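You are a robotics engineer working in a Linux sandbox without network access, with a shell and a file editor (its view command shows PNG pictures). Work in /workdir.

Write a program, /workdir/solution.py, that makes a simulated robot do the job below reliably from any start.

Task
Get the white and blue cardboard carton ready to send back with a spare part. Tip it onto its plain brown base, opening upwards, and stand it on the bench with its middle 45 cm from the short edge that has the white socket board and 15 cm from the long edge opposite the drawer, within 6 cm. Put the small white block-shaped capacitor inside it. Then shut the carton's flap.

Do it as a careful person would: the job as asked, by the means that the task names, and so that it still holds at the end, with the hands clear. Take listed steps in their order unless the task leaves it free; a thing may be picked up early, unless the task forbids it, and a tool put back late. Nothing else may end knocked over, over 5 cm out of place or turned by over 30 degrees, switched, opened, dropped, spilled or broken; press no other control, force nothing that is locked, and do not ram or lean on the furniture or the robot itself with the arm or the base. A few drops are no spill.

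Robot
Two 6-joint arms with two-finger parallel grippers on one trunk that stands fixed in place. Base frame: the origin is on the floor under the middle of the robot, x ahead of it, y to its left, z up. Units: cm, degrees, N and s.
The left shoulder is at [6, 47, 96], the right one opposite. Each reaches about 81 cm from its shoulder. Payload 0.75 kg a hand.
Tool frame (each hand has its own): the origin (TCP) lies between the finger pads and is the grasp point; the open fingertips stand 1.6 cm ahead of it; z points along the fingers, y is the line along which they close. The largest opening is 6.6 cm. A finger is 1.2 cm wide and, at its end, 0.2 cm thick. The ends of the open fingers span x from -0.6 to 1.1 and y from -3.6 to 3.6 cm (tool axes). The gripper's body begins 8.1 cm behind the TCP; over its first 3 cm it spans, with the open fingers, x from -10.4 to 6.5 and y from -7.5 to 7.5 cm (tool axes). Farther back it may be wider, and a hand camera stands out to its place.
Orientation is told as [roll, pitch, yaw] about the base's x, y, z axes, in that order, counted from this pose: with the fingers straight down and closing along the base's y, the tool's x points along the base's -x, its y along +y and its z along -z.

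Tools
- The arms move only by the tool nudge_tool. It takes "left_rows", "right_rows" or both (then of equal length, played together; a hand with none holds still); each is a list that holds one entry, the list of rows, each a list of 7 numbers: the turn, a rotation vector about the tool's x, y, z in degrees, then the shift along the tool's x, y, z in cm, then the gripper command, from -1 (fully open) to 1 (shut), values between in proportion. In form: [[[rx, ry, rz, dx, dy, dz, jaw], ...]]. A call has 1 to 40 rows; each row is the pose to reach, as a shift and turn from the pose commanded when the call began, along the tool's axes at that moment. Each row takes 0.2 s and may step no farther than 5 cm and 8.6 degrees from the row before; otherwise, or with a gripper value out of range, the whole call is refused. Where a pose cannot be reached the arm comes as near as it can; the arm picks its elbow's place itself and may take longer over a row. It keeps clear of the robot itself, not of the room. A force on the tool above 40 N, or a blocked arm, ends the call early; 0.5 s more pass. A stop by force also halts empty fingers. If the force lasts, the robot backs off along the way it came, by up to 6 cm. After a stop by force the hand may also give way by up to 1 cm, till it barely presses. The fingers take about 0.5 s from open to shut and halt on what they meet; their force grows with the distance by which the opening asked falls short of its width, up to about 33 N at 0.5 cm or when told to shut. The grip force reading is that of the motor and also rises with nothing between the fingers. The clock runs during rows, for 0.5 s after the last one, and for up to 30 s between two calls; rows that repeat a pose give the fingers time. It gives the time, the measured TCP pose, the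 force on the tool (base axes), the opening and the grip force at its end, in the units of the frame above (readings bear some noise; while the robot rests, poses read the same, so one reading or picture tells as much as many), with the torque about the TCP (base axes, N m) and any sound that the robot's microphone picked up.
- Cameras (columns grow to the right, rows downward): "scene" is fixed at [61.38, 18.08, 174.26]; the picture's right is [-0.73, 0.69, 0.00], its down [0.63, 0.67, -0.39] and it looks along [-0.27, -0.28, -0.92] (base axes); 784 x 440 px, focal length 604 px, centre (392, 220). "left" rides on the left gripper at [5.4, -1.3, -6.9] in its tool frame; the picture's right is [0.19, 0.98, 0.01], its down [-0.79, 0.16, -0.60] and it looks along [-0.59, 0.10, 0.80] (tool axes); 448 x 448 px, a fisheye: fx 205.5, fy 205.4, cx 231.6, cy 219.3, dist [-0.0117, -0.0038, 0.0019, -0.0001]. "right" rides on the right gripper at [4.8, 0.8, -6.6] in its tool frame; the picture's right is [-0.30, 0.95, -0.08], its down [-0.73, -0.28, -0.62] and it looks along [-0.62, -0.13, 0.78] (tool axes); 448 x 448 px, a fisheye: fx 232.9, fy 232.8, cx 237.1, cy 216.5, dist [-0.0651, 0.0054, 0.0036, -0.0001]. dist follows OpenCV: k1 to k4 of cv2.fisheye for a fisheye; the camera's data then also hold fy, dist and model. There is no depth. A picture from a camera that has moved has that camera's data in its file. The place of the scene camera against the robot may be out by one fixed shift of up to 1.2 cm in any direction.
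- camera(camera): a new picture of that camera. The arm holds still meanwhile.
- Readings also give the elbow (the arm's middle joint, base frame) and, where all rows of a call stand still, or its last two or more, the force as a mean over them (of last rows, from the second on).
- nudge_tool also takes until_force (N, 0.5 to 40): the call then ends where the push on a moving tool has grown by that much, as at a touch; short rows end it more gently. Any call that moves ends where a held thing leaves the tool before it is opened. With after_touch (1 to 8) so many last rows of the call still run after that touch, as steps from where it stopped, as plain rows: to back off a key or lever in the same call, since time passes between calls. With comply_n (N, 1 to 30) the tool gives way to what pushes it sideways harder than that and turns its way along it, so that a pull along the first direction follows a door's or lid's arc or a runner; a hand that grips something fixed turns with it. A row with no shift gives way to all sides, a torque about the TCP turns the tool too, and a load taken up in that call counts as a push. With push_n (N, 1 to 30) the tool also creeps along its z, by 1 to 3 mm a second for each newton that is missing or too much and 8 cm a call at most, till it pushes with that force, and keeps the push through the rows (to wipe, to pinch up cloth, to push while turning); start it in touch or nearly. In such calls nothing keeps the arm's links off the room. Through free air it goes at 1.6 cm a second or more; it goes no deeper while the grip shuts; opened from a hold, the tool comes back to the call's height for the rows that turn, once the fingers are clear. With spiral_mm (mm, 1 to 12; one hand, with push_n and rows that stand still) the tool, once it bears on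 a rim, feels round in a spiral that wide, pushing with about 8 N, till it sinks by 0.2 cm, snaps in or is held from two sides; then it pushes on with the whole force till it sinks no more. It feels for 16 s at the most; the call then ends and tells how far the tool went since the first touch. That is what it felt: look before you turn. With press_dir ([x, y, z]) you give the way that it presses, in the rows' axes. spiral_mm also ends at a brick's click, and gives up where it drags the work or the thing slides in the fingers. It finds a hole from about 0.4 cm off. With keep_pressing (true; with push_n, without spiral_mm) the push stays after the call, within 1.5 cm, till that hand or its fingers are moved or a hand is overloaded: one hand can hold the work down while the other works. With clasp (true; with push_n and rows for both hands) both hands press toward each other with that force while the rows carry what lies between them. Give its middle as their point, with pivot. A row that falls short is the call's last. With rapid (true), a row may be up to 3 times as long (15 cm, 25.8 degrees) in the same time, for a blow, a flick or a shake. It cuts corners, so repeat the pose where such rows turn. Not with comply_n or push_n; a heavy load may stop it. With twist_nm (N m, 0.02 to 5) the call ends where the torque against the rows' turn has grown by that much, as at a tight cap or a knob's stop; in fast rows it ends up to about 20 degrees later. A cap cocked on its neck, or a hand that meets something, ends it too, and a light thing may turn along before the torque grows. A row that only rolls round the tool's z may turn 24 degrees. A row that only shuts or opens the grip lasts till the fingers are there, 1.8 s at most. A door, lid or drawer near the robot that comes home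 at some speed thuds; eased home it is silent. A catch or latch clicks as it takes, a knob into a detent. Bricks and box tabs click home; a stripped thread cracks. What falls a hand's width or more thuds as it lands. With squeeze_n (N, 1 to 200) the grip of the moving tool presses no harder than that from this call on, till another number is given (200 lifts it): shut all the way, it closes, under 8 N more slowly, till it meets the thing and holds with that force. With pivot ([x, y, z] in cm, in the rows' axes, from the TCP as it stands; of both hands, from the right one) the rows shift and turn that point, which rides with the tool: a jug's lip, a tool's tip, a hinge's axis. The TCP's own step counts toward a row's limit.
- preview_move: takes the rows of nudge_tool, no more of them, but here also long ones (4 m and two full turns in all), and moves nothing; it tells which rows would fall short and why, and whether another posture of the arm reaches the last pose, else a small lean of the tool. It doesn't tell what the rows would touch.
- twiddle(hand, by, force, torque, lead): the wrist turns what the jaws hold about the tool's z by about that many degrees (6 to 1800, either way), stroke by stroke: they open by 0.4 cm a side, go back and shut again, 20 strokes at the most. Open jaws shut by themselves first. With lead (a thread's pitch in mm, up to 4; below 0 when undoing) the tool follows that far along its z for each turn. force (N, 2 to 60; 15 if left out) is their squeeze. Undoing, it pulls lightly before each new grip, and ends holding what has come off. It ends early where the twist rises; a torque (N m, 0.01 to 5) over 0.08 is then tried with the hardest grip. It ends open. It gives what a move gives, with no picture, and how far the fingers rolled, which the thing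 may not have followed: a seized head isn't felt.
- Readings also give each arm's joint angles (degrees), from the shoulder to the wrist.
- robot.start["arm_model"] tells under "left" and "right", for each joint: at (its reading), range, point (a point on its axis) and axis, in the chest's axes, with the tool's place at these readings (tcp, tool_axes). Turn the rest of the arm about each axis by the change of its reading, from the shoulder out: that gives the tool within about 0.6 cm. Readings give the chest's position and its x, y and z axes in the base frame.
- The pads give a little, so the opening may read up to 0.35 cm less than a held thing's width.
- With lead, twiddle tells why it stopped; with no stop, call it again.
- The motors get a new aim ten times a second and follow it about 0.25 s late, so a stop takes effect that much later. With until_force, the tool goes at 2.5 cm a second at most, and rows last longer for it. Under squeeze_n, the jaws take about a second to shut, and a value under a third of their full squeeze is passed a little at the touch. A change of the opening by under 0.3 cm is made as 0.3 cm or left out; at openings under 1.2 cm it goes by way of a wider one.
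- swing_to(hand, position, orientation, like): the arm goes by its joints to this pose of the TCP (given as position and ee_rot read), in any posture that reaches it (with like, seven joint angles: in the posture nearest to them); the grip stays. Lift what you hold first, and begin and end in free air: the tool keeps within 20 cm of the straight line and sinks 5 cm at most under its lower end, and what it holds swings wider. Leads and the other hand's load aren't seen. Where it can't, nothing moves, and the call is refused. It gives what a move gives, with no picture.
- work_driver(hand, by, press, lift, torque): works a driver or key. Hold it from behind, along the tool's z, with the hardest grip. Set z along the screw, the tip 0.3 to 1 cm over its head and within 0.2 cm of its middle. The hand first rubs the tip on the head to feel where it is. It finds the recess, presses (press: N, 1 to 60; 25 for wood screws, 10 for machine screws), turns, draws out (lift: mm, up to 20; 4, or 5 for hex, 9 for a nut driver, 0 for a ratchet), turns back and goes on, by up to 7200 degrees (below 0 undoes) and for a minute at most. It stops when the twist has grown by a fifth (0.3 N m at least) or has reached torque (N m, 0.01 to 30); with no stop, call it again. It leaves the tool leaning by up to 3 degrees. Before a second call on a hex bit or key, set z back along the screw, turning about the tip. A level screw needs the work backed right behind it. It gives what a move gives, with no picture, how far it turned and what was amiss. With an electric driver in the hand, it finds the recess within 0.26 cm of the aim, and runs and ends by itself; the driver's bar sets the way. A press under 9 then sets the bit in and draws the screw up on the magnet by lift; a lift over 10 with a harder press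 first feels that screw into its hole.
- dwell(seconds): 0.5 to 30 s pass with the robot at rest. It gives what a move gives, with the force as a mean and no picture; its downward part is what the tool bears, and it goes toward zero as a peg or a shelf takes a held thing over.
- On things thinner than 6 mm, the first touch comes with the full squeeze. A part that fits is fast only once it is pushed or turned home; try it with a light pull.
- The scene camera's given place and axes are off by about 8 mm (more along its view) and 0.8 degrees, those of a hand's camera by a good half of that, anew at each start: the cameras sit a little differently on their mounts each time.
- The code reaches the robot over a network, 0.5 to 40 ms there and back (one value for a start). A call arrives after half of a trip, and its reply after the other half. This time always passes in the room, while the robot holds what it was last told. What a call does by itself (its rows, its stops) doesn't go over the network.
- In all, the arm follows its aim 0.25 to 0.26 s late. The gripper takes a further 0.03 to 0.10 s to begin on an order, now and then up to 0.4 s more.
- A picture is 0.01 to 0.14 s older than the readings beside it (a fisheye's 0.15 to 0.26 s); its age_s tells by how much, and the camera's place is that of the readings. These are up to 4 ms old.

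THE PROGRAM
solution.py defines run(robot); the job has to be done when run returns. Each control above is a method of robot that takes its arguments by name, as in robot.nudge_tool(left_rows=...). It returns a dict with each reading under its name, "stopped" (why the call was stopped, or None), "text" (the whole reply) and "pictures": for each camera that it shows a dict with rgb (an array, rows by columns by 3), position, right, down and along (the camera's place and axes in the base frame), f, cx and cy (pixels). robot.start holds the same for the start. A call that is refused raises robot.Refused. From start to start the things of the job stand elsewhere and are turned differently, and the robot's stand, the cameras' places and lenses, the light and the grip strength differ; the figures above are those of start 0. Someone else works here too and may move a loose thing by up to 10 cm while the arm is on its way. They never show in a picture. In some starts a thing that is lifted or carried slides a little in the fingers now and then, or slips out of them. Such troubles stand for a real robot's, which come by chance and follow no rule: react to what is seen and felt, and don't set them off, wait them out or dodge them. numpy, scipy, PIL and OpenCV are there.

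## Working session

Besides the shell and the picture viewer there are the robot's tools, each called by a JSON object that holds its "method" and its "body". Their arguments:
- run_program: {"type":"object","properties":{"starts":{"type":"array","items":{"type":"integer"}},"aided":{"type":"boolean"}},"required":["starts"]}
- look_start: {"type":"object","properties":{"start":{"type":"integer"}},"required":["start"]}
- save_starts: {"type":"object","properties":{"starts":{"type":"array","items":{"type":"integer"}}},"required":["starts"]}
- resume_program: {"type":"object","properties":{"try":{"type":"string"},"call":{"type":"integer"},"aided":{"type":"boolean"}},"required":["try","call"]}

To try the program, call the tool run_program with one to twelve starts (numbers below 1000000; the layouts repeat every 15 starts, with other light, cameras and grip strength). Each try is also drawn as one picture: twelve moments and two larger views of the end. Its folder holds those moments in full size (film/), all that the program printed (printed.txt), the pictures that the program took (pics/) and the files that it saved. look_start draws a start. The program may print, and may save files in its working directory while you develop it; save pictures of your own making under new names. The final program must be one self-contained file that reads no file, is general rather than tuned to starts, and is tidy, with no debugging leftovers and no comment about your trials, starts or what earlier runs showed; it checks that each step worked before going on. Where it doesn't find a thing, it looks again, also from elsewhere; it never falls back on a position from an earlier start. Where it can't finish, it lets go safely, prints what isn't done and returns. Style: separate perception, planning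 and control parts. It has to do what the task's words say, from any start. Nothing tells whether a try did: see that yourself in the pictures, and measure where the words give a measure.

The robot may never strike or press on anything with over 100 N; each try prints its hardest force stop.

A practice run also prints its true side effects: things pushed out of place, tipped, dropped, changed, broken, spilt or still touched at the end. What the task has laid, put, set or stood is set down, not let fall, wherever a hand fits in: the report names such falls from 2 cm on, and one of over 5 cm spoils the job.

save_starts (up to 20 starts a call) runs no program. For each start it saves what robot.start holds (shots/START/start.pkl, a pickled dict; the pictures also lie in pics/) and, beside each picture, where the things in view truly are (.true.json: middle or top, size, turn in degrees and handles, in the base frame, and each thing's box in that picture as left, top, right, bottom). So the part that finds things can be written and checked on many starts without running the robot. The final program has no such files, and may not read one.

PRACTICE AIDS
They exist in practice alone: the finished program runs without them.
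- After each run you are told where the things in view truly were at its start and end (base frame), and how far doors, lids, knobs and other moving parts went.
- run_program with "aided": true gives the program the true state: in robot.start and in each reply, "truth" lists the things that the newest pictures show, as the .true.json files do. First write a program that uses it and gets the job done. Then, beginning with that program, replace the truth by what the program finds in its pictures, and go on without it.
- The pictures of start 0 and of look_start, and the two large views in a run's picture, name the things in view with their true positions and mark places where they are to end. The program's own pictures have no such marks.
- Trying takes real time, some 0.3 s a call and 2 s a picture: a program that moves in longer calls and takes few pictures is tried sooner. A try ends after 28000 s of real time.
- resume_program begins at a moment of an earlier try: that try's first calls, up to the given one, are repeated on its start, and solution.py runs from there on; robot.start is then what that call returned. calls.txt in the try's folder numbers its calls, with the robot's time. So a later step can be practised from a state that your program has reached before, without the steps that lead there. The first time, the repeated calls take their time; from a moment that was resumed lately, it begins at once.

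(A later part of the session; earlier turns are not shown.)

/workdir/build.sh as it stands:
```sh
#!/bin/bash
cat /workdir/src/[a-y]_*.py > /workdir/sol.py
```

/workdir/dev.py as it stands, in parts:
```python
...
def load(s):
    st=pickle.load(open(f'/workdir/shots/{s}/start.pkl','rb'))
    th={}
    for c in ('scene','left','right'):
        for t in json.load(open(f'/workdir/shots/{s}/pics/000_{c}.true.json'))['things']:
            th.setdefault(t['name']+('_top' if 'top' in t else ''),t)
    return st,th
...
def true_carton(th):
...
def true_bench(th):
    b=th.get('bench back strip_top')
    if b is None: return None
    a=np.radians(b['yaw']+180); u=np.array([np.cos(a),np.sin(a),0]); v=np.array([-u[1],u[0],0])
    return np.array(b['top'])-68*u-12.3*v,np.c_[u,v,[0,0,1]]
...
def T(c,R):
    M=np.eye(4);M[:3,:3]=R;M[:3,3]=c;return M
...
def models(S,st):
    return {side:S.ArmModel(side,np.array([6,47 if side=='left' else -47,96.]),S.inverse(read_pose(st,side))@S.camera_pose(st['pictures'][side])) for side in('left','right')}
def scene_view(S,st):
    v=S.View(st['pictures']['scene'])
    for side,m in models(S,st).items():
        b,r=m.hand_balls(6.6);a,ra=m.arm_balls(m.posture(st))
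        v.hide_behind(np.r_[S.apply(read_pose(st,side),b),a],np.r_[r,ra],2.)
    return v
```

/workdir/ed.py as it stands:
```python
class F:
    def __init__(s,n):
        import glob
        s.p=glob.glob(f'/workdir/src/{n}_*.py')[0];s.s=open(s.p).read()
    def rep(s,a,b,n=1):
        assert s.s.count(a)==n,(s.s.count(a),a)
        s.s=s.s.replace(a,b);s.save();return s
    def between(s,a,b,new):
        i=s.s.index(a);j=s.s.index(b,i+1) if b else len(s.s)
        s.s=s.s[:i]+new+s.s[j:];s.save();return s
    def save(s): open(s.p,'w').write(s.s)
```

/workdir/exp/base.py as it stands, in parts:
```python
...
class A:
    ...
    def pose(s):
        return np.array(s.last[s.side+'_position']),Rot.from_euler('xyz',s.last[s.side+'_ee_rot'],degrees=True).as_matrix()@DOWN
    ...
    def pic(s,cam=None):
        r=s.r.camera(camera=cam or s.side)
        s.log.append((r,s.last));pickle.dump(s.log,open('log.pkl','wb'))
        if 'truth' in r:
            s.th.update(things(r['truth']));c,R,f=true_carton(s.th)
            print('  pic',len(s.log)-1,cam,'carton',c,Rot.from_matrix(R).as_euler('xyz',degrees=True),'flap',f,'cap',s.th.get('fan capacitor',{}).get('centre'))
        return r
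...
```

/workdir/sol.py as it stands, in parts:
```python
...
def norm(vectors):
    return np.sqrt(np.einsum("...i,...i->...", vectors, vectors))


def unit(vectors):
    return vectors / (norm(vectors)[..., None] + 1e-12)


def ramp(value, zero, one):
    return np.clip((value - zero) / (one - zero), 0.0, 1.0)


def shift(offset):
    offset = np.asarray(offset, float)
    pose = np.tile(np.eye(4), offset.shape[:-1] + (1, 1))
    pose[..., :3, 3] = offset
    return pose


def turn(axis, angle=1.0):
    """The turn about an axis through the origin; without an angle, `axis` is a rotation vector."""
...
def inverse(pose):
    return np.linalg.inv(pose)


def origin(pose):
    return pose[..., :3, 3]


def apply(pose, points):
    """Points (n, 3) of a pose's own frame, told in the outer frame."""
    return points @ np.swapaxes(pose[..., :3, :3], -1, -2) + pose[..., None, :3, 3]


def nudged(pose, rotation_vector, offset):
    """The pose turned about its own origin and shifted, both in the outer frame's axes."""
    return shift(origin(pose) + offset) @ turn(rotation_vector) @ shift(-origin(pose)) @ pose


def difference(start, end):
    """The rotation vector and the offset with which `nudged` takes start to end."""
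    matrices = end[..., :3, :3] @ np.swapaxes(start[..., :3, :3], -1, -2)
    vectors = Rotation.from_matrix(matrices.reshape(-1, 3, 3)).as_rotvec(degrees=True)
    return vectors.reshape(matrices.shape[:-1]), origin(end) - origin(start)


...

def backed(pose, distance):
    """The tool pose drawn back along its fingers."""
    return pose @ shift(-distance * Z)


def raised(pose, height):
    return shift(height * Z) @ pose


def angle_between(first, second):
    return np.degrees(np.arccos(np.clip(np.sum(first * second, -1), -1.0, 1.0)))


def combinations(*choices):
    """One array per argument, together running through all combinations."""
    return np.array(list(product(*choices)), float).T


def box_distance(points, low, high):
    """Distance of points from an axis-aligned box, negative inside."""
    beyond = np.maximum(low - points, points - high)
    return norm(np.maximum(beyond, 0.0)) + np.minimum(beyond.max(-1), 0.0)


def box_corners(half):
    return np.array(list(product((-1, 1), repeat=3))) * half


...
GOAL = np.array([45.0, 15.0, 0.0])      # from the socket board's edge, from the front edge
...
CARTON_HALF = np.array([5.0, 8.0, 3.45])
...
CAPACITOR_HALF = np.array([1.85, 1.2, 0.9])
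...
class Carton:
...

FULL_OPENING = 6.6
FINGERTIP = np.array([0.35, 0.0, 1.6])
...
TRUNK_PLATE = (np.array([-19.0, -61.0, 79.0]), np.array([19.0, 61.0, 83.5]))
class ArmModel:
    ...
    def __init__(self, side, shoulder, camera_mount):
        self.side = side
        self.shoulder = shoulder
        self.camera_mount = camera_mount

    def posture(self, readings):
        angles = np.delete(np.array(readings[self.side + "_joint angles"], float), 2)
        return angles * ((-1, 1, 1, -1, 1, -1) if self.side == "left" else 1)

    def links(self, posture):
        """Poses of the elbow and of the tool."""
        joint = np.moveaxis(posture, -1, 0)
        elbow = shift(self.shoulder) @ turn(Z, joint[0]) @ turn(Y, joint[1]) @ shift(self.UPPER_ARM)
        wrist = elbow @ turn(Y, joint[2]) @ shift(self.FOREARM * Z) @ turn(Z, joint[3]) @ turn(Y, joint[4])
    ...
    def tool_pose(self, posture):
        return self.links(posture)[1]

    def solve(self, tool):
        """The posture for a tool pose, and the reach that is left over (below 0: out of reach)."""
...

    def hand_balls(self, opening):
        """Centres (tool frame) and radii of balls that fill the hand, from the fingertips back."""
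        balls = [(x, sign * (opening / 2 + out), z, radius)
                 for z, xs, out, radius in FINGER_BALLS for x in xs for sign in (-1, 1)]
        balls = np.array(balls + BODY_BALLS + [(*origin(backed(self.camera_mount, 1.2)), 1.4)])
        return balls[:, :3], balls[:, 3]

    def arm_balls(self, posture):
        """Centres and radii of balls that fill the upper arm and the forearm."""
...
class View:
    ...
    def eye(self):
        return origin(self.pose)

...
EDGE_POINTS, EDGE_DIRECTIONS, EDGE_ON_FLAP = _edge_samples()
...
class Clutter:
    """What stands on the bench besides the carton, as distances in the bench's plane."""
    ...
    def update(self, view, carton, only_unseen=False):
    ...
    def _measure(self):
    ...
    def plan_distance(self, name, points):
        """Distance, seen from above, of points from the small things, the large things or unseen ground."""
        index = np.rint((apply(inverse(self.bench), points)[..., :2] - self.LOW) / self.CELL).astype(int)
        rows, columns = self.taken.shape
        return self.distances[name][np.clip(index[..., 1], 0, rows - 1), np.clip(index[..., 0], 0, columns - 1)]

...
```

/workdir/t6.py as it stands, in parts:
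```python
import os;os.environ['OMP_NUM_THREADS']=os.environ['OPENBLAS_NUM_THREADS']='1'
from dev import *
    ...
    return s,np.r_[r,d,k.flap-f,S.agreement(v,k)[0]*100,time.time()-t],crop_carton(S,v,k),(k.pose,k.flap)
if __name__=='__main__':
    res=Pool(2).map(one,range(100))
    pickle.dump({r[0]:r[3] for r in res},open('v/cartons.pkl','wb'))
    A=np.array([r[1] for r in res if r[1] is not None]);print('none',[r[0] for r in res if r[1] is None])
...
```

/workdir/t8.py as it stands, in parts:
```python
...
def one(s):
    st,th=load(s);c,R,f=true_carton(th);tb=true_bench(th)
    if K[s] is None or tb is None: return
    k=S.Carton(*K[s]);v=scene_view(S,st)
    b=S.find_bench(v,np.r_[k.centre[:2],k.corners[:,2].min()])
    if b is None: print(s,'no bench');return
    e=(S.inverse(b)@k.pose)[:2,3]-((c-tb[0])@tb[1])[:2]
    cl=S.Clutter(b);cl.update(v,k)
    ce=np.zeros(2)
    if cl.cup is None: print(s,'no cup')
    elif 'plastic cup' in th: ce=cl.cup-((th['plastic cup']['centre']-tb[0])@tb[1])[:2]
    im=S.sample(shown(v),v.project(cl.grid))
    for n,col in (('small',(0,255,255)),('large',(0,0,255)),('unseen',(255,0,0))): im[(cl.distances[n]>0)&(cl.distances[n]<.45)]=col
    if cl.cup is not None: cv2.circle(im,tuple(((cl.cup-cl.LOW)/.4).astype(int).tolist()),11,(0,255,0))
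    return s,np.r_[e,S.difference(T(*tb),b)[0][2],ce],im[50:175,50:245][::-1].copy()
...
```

```bash
cd /workdir && python - <<'E'
from ed import F
F('a').rep('''        self.camera_mount = camera_mount

    def posture''','''        self.camera_mount = camera_mount
        self.misreading = (np.zeros(3), np.zeros(3))    # the nudge from the tool's read pose to its seen pose

    def as_seen(self, read_pose):
        return nudged(read_pose, *self.misreading)

    def as_read(self, seen_pose):
        return nudged(seen_pose, -self.misreading[0], -self.misreading[1])

    def posture''').rep('''    def hand_balls(self, opening):''','''    def within_reach(self, tool):
        """The tool pose, leant about the fingertips as far as it takes to bring the wrist within reach."""
        for _ in range(12):
            lack = 0.4 - self.solve(tool)[1]
            if lack < 0.05:
                break
            tip = apply(tool, FINGERTIP[None])[0]
            axis = unit(np.cross(tool[:3, 2], tip - self.shoulder))
            tool = shift(tip) @ turn(axis, min(2.7 * lack, 8.0)) @ shift(-tip) @ tool
        return tool

    def hand_balls(self, opening):''').rep('''FULL_OPENING = 6.6''','''POINTING_DOWN = turn(Y, 180.0)
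FULL_OPENING = 6.6''').rep('''def backed(pose, distance):
    """The tool pose drawn back along its fingers."""
    return pose @ shift(-distance * Z)


def raised(pose, height):
    return shift(height * Z) @ pose
''','''def backed(pose, distance):
    """The tool pose drawn back along its fingers."""
    return pose @ shift(np.multiply.outer(distance, -Z))


def raised(pose, height):
    return shift(np.multiply.outer(height, Z)) @ pose
''')
E
cat > src/e_plan.py <<'E'


# ======================================================================================
# Planning
# ======================================================================================
# Each planner tries many ways of doing its step and gives the cheapest. A cost of about 1 stands
# for one margin that is used up, and a step that costs more than AFFORDABLE is not attempted.

AFFORDABLE = 12.0
WALL_OPENING = 4.0          # between the fingers as they slip over a wall
CARRY_HEIGHT = 3.0
WIDE_FLAP = 115.0           # leaves the hand room inside the carton
HOVER = 9.0                 # the hand's camera takes its first look from this far back
PAD = np.array([0.35, 0.0, 0.8])


@dataclass
class Scene:
    """What is known of the work. The capacitor's pose is None while it is not known to lie on the bench."""
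    bench: np.ndarray
    clutter: Clutter
    carton: Carton
    capacitor: np.ndarray = None

    @property
    def height(self):
        return self.bench[2, 3]

    @property
    def goal(self):
        return apply(self.bench, GOAL[None])[0]

    @property
    def miss(self):
        return norm((self.carton.centre - self.goal)[:2])

    def edge_distance(self, points):
        return apply(inverse(self.bench), points)[..., :2].min(-1)

    def ground_distance(self, points):
        return np.minimum(np.maximum(points[..., 2] - self.height, -self.edge_distance(points)),
                          box_distance(points, *TRUNK_PLATE) - 1.5)

    def things_distance(self, points):
        nearest = self.clutter.distance(points)
        if self.capacitor is not None:
            local = apply(inverse(self.capacitor), points)
            nearest = np.minimum(nearest, box_distance(local, -CAPACITOR_HALF, CAPACITOR_HALF))
        return nearest


def penalty(margin, least, easy):
    """0 for a margin that is easy, 1 for the least that will do, and steeply more below that."""
    shortfall = np.maximum(easy - margin, 0.0) / (easy - least)
    return shortfall ** 2 + 10 * np.maximum(shortfall - 1, 0.0)


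def clearance(distance, tool, balls):
    """The least distance between the balls, which ride on the tool, and an obstacle."""
    return (distance(apply(tool, balls[0])) - balls[1]).min(-1)


def behind_fingertips(balls, length):
    chosen = balls[0][:, 2] < FINGERTIP[2] - length
    return balls[0][chosen], balls[1][chosen]


def strain(model, path):
    """How hard the arm finds it to pass through the tool poses, which run along the last stacked axis."""
    posture, spare = model.solve(model.as_read(path))
    room = np.minimum(posture - model.LOW, model.HIGH - posture)[..., [0, 1, 3, 4, 5]].min(-1)
    cost = penalty(spare, 0.5, 3.5) + penalty(room, 4.0, 16.0) + penalty(posture[..., 4], 12.0, 28.0)
    leap = np.abs(np.diff(posture, axis=-2)).max((-1, -2), initial=0.0)
    return cost.max(-1) + penalty(-leap, -90.0, -45.0)


def crowding(scene, model, path, opening):
    """How near the hand comes to the bench and to the things on it, other than the carton."""
    balls = model.hand_balls(opening)
    ground = clearance(scene.ground_distance, path, behind_fingertips(balls, 5.0))
    return (penalty(ground, 1.0, 3.0) + penalty(clearance(scene.things_distance, path, balls), 0.6, 2.5)).max(-1)


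def cheapest(cost, count):
    return np.argsort(cost, axis=None)[:count]


def cheapest_of_each(kinds, cost, limit):
    """For each distinct row of `kinds`, the index of its cheapest entry, if that is under the limit."""
    order = np.argsort(cost)
    best = order[np.unique(kinds[order], axis=0, return_index=True)[1]]
    return best[cost[best] <= max(limit, cost.min())]


def best_plan(plans):
    return min(plans, key=lambda plan: plan.cost)


def leaning(about_y, about_x, spin):
    """A tool that points down, spun about its fingers and then leant over."""
    return turn(Y, about_y) @ turn(X, about_x) @ turn(Z, spin) @ POINTING_DOWN


Plan = namedtuple("Plan", "cost model path")        # the path is told in the frame of the thing worked on
Options = namedtuple("Options", "cost paths")


def choose(scene, model, frame, options, opening):
    paths = frame @ options.paths
    cost = options.cost + strain(model, paths) + crowding(scene, model, paths, opening)
    return Plan(cost.min(), model, options.paths[cost.argmin()])


# ---- Swinging the flap with shut fingers ----

def sweep_options(model, start, end):
    """Paths in the carton's frame: far off, next to the flap, along its arc, and away from it again."""
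    side = np.sign(start - end)
    along, pitch, lean, spin, follow = combinations((-5, 0, 5), range(-20, 81, 20), (-55, -40, -20, 0, 20, 40, 55),
                                                    range(0, 360, 45), (0.0, 0.3))
    flaps = np.r_[start, start, np.linspace(start, end, 7), end]
    gaps = np.r_[2.5, 2.5, np.full(7, 0.3), 2.5]
    radius = 8.0 if side > 0 else 7.2
    carton = Carton(np.eye(4), flaps)
    tips = origin(carton.flap_pose @ shift(radius * X + side * gaps[:, None] * Z)) + along[:, None, None] * Y
    poses = leaning(pitch[:, None] - follow[:, None] * flaps, lean[:, None], spin[:, None])
    paths = backed(shift(tips) @ poses @ shift(-FINGERTIP), np.r_[HOVER, np.zeros(8), 2.0])
    centres, radii = behind_fingertips(model.hand_balls(0.0), 2.5)
    leave = 1.5 * ramp(centres[:, 2], -7.0, 0.0)       # near their tips the fingers may graze the card
    cost = penalty(clearance(carton.distance, paths, (centres, radii - leave)), 0.3, 1.8).max(-1)
    cost += 0.15 * np.abs(along) / 5 + 0.4 * (angle_between(paths[:, -2, :3, 2], -Z) / 60) ** 2
    keep = np.flatnonzero(cost < cost.min() + 1.5)
    return Options(cost[keep], paths[keep])


def plan_sweep(scene, models, end):
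    return best_plan(choose(scene, model, scene.carton.pose, sweep_options(model, scene.carton.flap, end), 0.0)
                     for model in models)


# ---- Taking the capacitor and setting it down in the carton ----

def drop_options(model, flap, load):
    """Paths in the carton's frame from above the rim down to the floor; `load` is the capacitor's pose in the hand."""
    x, y, pitch, lean, spin, gap = combinations(np.arange(-2, 2.1), np.arange(-3, 3.1), (-10, 0, 10, 18, 26, 34),
                                                (-24, -16, -8, 0, 8, 16, 24), (-40, -20, 0, 20, 40, 140, 160, 180, 200, 220),
                                                (0.2, 1.0))
    balls = model.hand_balls(2 * np.abs(load[1, :3]) @ CAPACITOR_HALF + 0.6)
    corners = apply(load, box_corners(CAPACITOR_HALF))
    poses = shift(x[:, None] * X + y[:, None] * Y) @ leaning(pitch, lean, spin)
    lowest = apply(poses, np.concatenate([corners, balls[0][:4] + 0.3 * Z]))[..., 2].min(-1)
    poses = raised(poses, -CARTON_HALF[2] + 0.2 + gap - lowest)
    carton = Carton(np.eye(4), flap)
    cost = penalty(clearance(carton.distance, poses, behind_fingertips(balls, 2.5)), 0.3, 1.6)
    cost += 0.4 * gap + 0.01 * (x ** 2 + y ** 2)
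    keep = cheapest_of_each(np.column_stack([pitch, lean, spin, np.sign(y)]), cost, 3.0)
    paths = raised(poses[keep, None], np.array([2 * CARTON_HALF[2] + 1.8, 4.0, 0.0]))
    return Options(cost[keep] + penalty(clearance(carton.distance, paths[:, :2], balls), 0.5, 2.0).max(-1), paths)


def plan_drop(scene, model, load):
    return choose(scene, model, scene.carton.pose, drop_options(model, scene.carton.flap, load), 3.0)


SQUARE_LOAD = shift(PAD) @ POINTING_DOWN
Pick = namedtuple("Pick", "cost model path opening")


def plan_pick(scene, model):
    """A path in the capacitor's frame: far off, just above it, and down with the fingertips on the bench."""
    others = replace(scene, capacitor=None)
    picks = []
    for across, opening, extra in ((0, 5.4, 0.0), (0, 4.2, 0.6), (90, FULL_OPENING, 1.2)):
        pitch, lean, spin, skew = combinations(range(-50, 51, 10), range(-24, 25, 6), (0, 180), (-12, 0, 12))
        balls = model.hand_balls(opening)
        poses = turn(Z, across + skew) @ leaning(pitch, lean, spin) @ shift(-PAD)
        poses = raised(poses, -CAPACITOR_HALF[2] - clearance(lambda points: points[..., 2], poses, balls))
        above = raised(poses, 3.5)
        paths = np.stack([backed(above, HOVER), above, poses], 1)
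        cost = extra + 0.8 * (pitch / 45) ** 2 + (lean / 16) ** 2 + 0.4 * (skew / 12) ** 2
        cost += penalty(clearance(scene.carton.distance, scene.capacitor @ paths, balls), 0.4, 2.5).max(-1)
        picks.append(Pick(*choose(others, model, scene.capacitor, Options(cost, paths), opening), opening))
    return best_plan(picks)


# ---- Carrying the carton by a wall ----

def wall_grips():
    """Tool poses in the carton's frame as the fingers close on a wall, the same once the carton has
    turned to lie flat against the pads, and a cost for each."""
    grips, holds, costs = [], [], []
    for heading, places in ((-90, (-4.5, -2.2, 0.0, 2.2, 4.5)), (0, (-1.2, 0.0, 1.2, 2.2)), (180, (-2.2, -1.2, 0.0, 1.2))):
        wall = turn(Z, heading)
        along, depth, pitch, spin, tip, twist = combinations(places, (1.9, 2.7), range(-60, 61, 15), (0, 180),
                                                             (-12, 0, 12), (-12, 0, 12))
        pinch = wall @ shift(along[:, None] * X + (np.abs(wall[:3, 1]) @ CARTON_HALF - 0.1) * Y
                             + (CARTON_HALF[2] - depth)[:, None] * Z)
        hand = leaning(pitch, 0.0, spin) @ shift(-PAD)
        grips.append(pinch @ turn(X, tip) @ turn(Z, twist) @ hand)
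        holds.append(pinch @ hand)
        costs.append(0.4 * (2.7 - depth) + 0.3 * (pitch / 60) ** 2 + 0.35 * (tip ** 2 + twist ** 2) / 12 ** 2)
    return np.concatenate(grips), np.concatenate(holds), np.concatenate(costs)


def entry_path(grip):
    """The way onto a wall, in the carton's frame: far off, just outside the rim, half way, and there."""
    outward = unit(Z - grip[..., :3, 2])
    outward = outward / outward[..., 2:]
    outside = shift(5.5 * outward) @ grip
    return np.stack([backed(outside, HOVER), outside, shift(2.7 * outward) @ grip, grip], -3)


def carry_path(scene, carton, target):
    """The carton's poses from just above where it is to just above the target. It turns once it is under way."""
    rotation_vector, offset = (part[..., None, :] for part in difference(carton.pose, target))
    progress = np.linspace(0.0, 1.0, 9)[:, None]
    poses = nudged(carton.pose[..., None, :, :], rotation_vector * ramp(progress, 0.2, 1.0), offset * progress)
    return raised(poses, scene.height + CARRY_HEIGHT - Carton(poses, carton.flap).corners[..., 2].min(-1))


def outline(carton):
    return np.concatenate([apply(carton.pose, EDGE_POINTS[~EDGE_ON_FLAP][::4]),
                           apply(carton.flap_pose, EDGE_POINTS[EDGE_ON_FLAP][::4])], -2)


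def stand_options(scene, models):
    """Upright poses of the carton about the goal, with what the rest of the job would cost there."""
    spots = [np.zeros(3)] + [radius * turn(Z, heading)[:3, 0] for radius in (2.0, 3.6) for heading in range(0, 360, 45)]
    spot, yaw = combinations(range(len(spots)), range(0, 360, 15))
    offsets = np.array(spots)[spot.astype(int)]
    poses = scene.bench @ shift(GOAL + offsets + CARTON_HALF[2] * Z) @ turn(Z, yaw)
    floor = apply(poses, np.column_stack(combinations(np.linspace(-1, 1, 5), np.linspace(-1, 1, 7), [-1])) * CARTON_HALF)
    cost = 0.8 * (norm(offsets) / 3.6) ** 2 + penalty(scene.edge_distance(floor).min(-1), 1.0, 4.0)
    cost += 2 * penalty(scene.things_distance(floor).min(-1), 1.0, 4.5)
    cost += 0.5 * ramp(scene.clutter.plan_distance("unseen", floor), 2.0, -2.0).mean(-1)
    if scene.capacitor is not None:
        apart = norm((outline(Carton(poses, WIDE_FLAP)) - origin(scene.capacitor))[..., :2]).min(-1)
        cost += 1.5 * ramp(apart, 10.0, 3.0) ** 2
    filling, shutting = [], []
    for model in reaching(models, scene.goal):
        sweeps = sweep_options(model, WIDE_FLAP, 0.0)
        for costs, options, moments in ((filling, drop_options(model, WIDE_FLAP, SQUARE_LOAD), [2]),
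                                        (shutting, sweeps, [1, 5, 8])):
            some = np.argsort(options.cost)[::max(len(options.cost) // 120, 1)]
            paths = poses[:, None, None] @ options.paths[some][:, moments]
            costs.append((options.cost[some] + strain(model, paths)).min(-1))
    return Options(cost + np.min(filling, 0) + np.min(shutting, 0), poses)


def reaching(models, point):
    """The arms that stand a chance of reaching the point; at least the nearer one."""
    nearest = min(norm(model.shoulder - point) for model in models)
    return [model for model in models if norm(model.shoulder - point) <= max(nearest, 82.0)]


Carry = namedtuple("Carry", "cost model path hold target")


def plan_carry(scene, models):
    stands = stand_options(scene, models)
    stands = Options(stands.cost - stands.cost.min(), stands.paths)
    return best_plan(_plan_carry_with(scene, model, stands) for model in reaching(models, scene.carton.centre))


def _plan_carry_with(scene, model, stands):
    carton = scene.carton
    grips, holds, cost = wall_grips()
    entries = carton.pose @ entry_path(grips)
    pinched = carton.pose @ grips @ inverse(holds)
    jammed = carton.corners[:8, 2].min() - Carton(pinched, carton.flap).corners[:, :8, 2].min(-1)
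    cost = cost + strain(model, entries[:, 1:]) + crowding(scene, model, entries, WALL_OPENING) + 0.5 * np.maximum(jammed, 0)
    cost += penalty(clearance(carton.distance, entries, model.hand_balls(WALL_OPENING)), 0.5, 1.8).max(-1)

    grip, stand = combinations(cheapest(cost, 120), cheapest(stands.cost, 200)).astype(int)
    ends = stands.paths[stand, None] @ entry_path(holds)[grip][:, 1::2]
    cost = cost[grip] + stands.cost[stand] + strain(model, ends)
    cost += 0.6 * (norm(difference(carton.pose, stands.paths)[0])[stand] / 120) ** 2
    keep = cheapest(cost, 300)
    grip, stand, cost = grip[keep], stand[keep], cost[keep] + crowding(scene, model, ends[keep], WALL_OPENING)

    carried = carry_path(scene, Carton(pinched[grip], carton.flap), stands.paths[stand])
    tools = carried @ holds[grip, None]
    cost += 0.5 * strain(model, tools) + crowding(scene, model, tools, 0.0)
    cost += ramp(scene.things_distance(outline(Carton(carried[:, 1:], carton.flap))).min(-1), 1.0, -1.0).sum(-1) * 3
    best = cost.argmin()
    return Carry(cost[best], model, entry_path(grips[grip[best]]), holds[grip[best]], stands.paths[stand[best]])


# ---- Getting from one place to another ----

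def plan_route(scene, model, posture, end_posture, opening, loaded=False):
    """Postures that lead to the end posture clear of everything. A load is kept low and over the bench."""
    def lifted(base, level, inward):
        tool = model.tool_pose(base)
        tool = raised(tool, max(scene.height + level - tool[2, 3], 0.0))
        tool = shift(inward * unit((model.shoulder - origin(tool)) * (1, 1, 0))) @ tool
        change = (model.solve(model.within_reach(tool))[0] - base + 180) % 360 - 180
        return np.clip(base + change, model.LOW, model.HIGH - 3)

    def cost(route):
        postures = np.concatenate([np.linspace(a, b, 16) for a, b in zip(route, route[1:])])
        tools = model.as_seen(model.tool_pose(postures))
        centres, radii = model.arm_balls(postures)
        centres, radii = np.concatenate([centres[:, 6:], apply(tools, hand[0])], 1), np.r_[radii[6:], hand[1]]
        distance = np.minimum.reduce([scene.ground_distance(centres), scene.things_distance(centres),
                                      scene.carton.distance(centres)])
        rate = 0.02 + penalty((distance - radii).min(-1), 0.8, 3.0 if loaded else 5.0)
        if loaded:
            rate += 0.005 * (tools[:, 2, 3] - scene.height) + 0.3 * ramp(scene.edge_distance(origin(tools)), 10.0, 0.0)
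        return rate[1:] @ norm(np.diff(centres, axis=0)).max(-1)

    hand = model.hand_balls(opening)
    if loaded:
        hand = np.vstack([hand[0], PAD]), np.r_[hand[1], CAPACITOR_HALF[0]]
    levels = (0.0, 6.0, 12.0, 18.0, 26.0, 34.0)
    return min(([posture, lifted(posture, first, inward), lifted(end_posture, second, max(inward, 0.0)), end_posture]
                for first, second, inward in product(levels, levels, (0.0, -8.0 if loaded else 10.0))
                if abs(first - second) < 13 or min(first, second) == 0), key=cost)
E
cat > t10.py <<'E'
import os;os.environ['OMP_NUM_THREADS']=os.environ['OPENBLAS_NUM_THREADS']='1'
from dev import *
import sol as S,time
from multiprocessing import Pool
from dataclasses import replace
np.set_printoptions(precision=1,suppress=True,linewidth=200)
def true_scene(s):
    st,th=load(s);c,R,f=true_carton(th);tb=true_bench(th)
    if tb is None: return None,None
    k=S.Carton(T(c,R),f);v=scene_view(S,st);b=T(*tb)
    cl=S.Clutter(b);cl.update(v,S.Carton(*K[s]))
    if 'plastic cup' in th: cl.cup=((th['plastic cup']['centre']-tb[0])@tb[1])[:2]
    cap=th.get('fan capacitor');cap=cap and S.shift(cap['centre'])@S.turn(S.Z,cap['yaw'])
    if cap is not None: cl.taken&=S.norm(cl.grid-cap[:3,3])>5
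    cl._measure()
    return S.Scene(b,cl,k,cap),list(models(S,st).values())
K=pickle.load(open('v/cartons.pkl','rb'))
def one(s):
    sc,ms=true_scene(s)
    if sc is None: return ''
    t=time.time();p=S.plan_carry(sc,ms);t1=time.time()-t
    tg=S.inverse(sc.bench)@p.target;g=p.path[-1]
    o='%3d %s f%3.0f carry %s %.1f pad %s z %s mis %2.0f at %s yaw %4.0f'%(s,'lie' if sc.carton.tilt>45 else 'std',sc.carton.flap,p.model.side[0],p.cost,S.apply(g,S.PAD[None])[0],g[:3,2],S.norm(S.difference(g,p.hold)[0]),tg[:2,3],np.degrees(np.arctan2(tg[1,0],tg[0,0])))
    sc=replace(sc,carton=S.Carton(p.target,sc.carton.flap));near=S.reaching(ms,sc.goal)
    q=S.plan_sweep(sc,near,S.WIDE_FLAP);o+=' open %s %.1f'%(q.model.side[0],q.cost)
    d0=min(S.plan_drop(sc,m,S.SQUARE_LOAD).cost for m in near)
    sc=replace(sc,carton=S.Carton(p.target,S.WIDE_FLAP))
    if sc.capacitor is not None:
        a,b=min(((S.plan_pick(sc,m),S.plan_drop(sc,m,S.SQUARE_LOAD)) for m in near),key=lambda x:x[0].cost+x[1].cost)
        o+=' pick %s %.1f/%.1f drop %.1f (%.1f)'%(a.model.side[0],a.cost,a.opening,b.cost,d0)
    q=S.plan_sweep(sc,near,0);o+=' shut %s %.1f'%(q.model.side[0],q.cost)
    return o+' t %.0f %.0f'%(t1,time.time()-t)
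if __name__=='__main__':
    for r in Pool(2).imap(one,eval(sys.argv[1])):print(r)
E
./build.sh; python t10.py "range(16)"
```

```text
  0 std f 82 carry r 0.6 pad [0.  7.9 0.7] z [-0.3 -0.2 -0.9] mis 12 at [45.  11.4] yaw  180 open r 0.6 pick r 0.0/5.4 drop 0.8 (12.4) shut r 0.9 t 2 4
  1 lie f 88 carry l 1.1 pad [4.9 2.2 0.7] z [-0.2 -0.3 -0.9] mis 12 at [46.4 13.6] yaw  120 open l 0.5 pick l 0.0/5.4 drop 0.2 (4.8) shut l 0.1 t 1 3
  2 std f 95 carry r 0.5 pad [4.9 2.2 0.8] z [ 0.  -0.5 -0.9] mis  0 at [42.5 12.5] yaw  165 open r 0.6 pick r 0.0/5.4 drop 0.9 (2.4) shut r 0.4 t 2 4
  3 lie f 93 carry r 1.7 pad [4.9 0.  0.8] z [ 0.  -0.7 -0.7] mis  0 at [42.5 12.5] yaw -135 open r 0.4 pick r 0.0/5.4 drop 0.5 (2.4) shut r 1.2 t 2 4
  4 std f 94 carry r 0.5 pad [0.  7.9 0.8] z [ 0.  -0.2 -1. ] mis 12 at [45. 15.] yaw  150 open r 0.4 pick r 0.0/5.4 drop 0.1 (1.2) shut r 0.1 t 3 6
  5 lie f 88 carry r 1.6 pad [4.9 0.  0.8] z [-0.1 -0.7 -0.7] mis 12 at [43.6 13.6] yaw -165 open r 0.6 pick r 0.0/5.4 drop 0.6 (9.3) shut r 0.9 t 2 3

  7 std f 76 carry r 14.4 pad [ 4.9 -4.5  0.7] z [-0.2 -0.  -1. ] mis 17 at [42.5 12.5] yaw -165 open r 0.4 pick r 1.9/5.4 drop 1.4 (12.0) shut r 0.2 t 1 3
  8 std f 65 carry r 1.6 pad [-0.   7.9  0.8] z [-0.5 -0.2 -0.8] mis 12 at [45. 13.] yaw  165 open r 0.8 pick r 0.0/5.4 drop 0.7 (14.9) shut r 0.4 t 2 4
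  9 lie f 75 carry r 3.2 pad [ 4.9 -2.2  1.6] z [-0.2 -0.8 -0.5] mis 12 at [42.5 12.5] yaw -150 open r 0.7 pick r 0.0/5.4 drop 0.8 (16.4) shut r 1.3 t 2 4
 10 std f 72 carry l 1.0 pad [1.2 7.9 0.7] z [-0.3 -0.2 -0.9] mis 12 at [46.4 13.6] yaw  105 open l 0.6 pick l 0.0/5.4 drop 0.3 (13.8) shut l 0.1 t 1 3
 11 lie f 89 carry r 1.9 pad [4.9 0.  0.8] z [ 0.  -0.7 -0.7] mis  0 at [45. 13.] yaw -165 open r 0.6 pick r 0.2/5.4 drop 1.2 (10.6) shut r 0.9 t 2 4
 12 lie f 88 carry r 0.6 pad [0.  7.9 0.8] z [-0.3  0.  -1. ] mis  0 at [45. 13.] yaw  180 open r 0.5 pick r 0.0/5.4 drop 0.1 (3.2) shut r 0.1 t 2 3
 13 lie f 75 carry r 2.0 pad [0.  7.9 1.6] z [-0.5  0.  -0.9] mis  0 at [47.5 12.5] yaw  135 open r 0.6 pick r 0.0/5.4 drop 0.1 (10.6) shut r 0.1 t 3 6
 14 lie f 90 carry r 1.1 pad [-1.2  7.9  0.8] z [-0.5 -0.2 -0.8] mis 12 at [45. 13.] yaw  180 open r 0.5 pick r 0.0/5.4 drop 0.3 (3.0) shut r 0.7 t 2 3
 15 std f100 carry r 0.8 pad [0.  7.9 0.7] z [-0.3 -0.2 -0.9] mis 12 at [45.  11.4] yaw  180 open r 0.4 pick r 0.0/5.4 drop 0.8 (1.8) shut r 0.9 t 2 3
```

```bash
cd /workdir && python t10.py "range(16,100)" > v/plan.txt; python - <<'E'
import re
for l in open('v/plan.txt'):
    v=[float(x) for x in re.findall(r'(?:carry .|open .|pick .|drop|shut .) ([\d.]+)',l)]
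    if v and max(v)>2.5: print(l.strip())
E
```

```text
19 std f 69 carry r 5.0 pad [2.2 7.9 1.6] z [ 0.  -0.2 -1. ] mis 17 at [45. 15.] yaw  165 open r 0.6 pick r 0.0/5.4 drop 0.1 (14.6) shut r 0.1 t 2 5
25 std f 72 carry l 3.2 pad [-1.2  7.9  1.6] z [-0.7 -0.1 -0.7] mis 12 at [42.5 12.5] yaw -135 open r 0.6 pick r 0.0/5.4 drop 0.1 (14.7) shut r 0.1 t 3 5
40 std f 88 carry l 2.8 pad [4.9 4.5 1.6] z [-0.1 -0.5 -0.9] mis 17 at [45.  11.4] yaw  180 open r 0.4 pick r 0.0/5.4 drop 0.1 (2.5) shut r 0.2 t 2 5
41 lie f 80 carry r 2.7 pad [4.9 0.  1.6] z [-0.1 -0.9 -0.5] mis 12 at [45. 13.] yaw -165 open r 0.7 pick r 0.0/5.4 drop 1.2 (12.9) shut r 0.9 t 2 3
55 std f 74 carry l 2.9 pad [4.9 4.5 1.6] z [-0.2 -0.5 -0.8] mis 12 at [45.  11.4] yaw  180 open r 0.6 pick r 0.0/5.4 drop 0.1 (12.2) shut r 0.2 t 3 6
70 std f 63 carry l 3.5 pad [-0.   7.9  1.6] z [-0.7 -0.  -0.7] mis 17 at [45.  11.4] yaw  180 open r 0.6 pick r 0.0/5.4 drop 0.1 (12.7) shut r 0.1 t 2 5
84 lie f 79 carry r 3.2 pad [4.9 0.  0.8] z [-0.1 -0.7 -0.7] mis 12 at [42.5 12.5] yaw -135 open r 0.8 pick r 0.0/5.4 drop 0.9 (11.1) shut r 1.4 t 2 3
```

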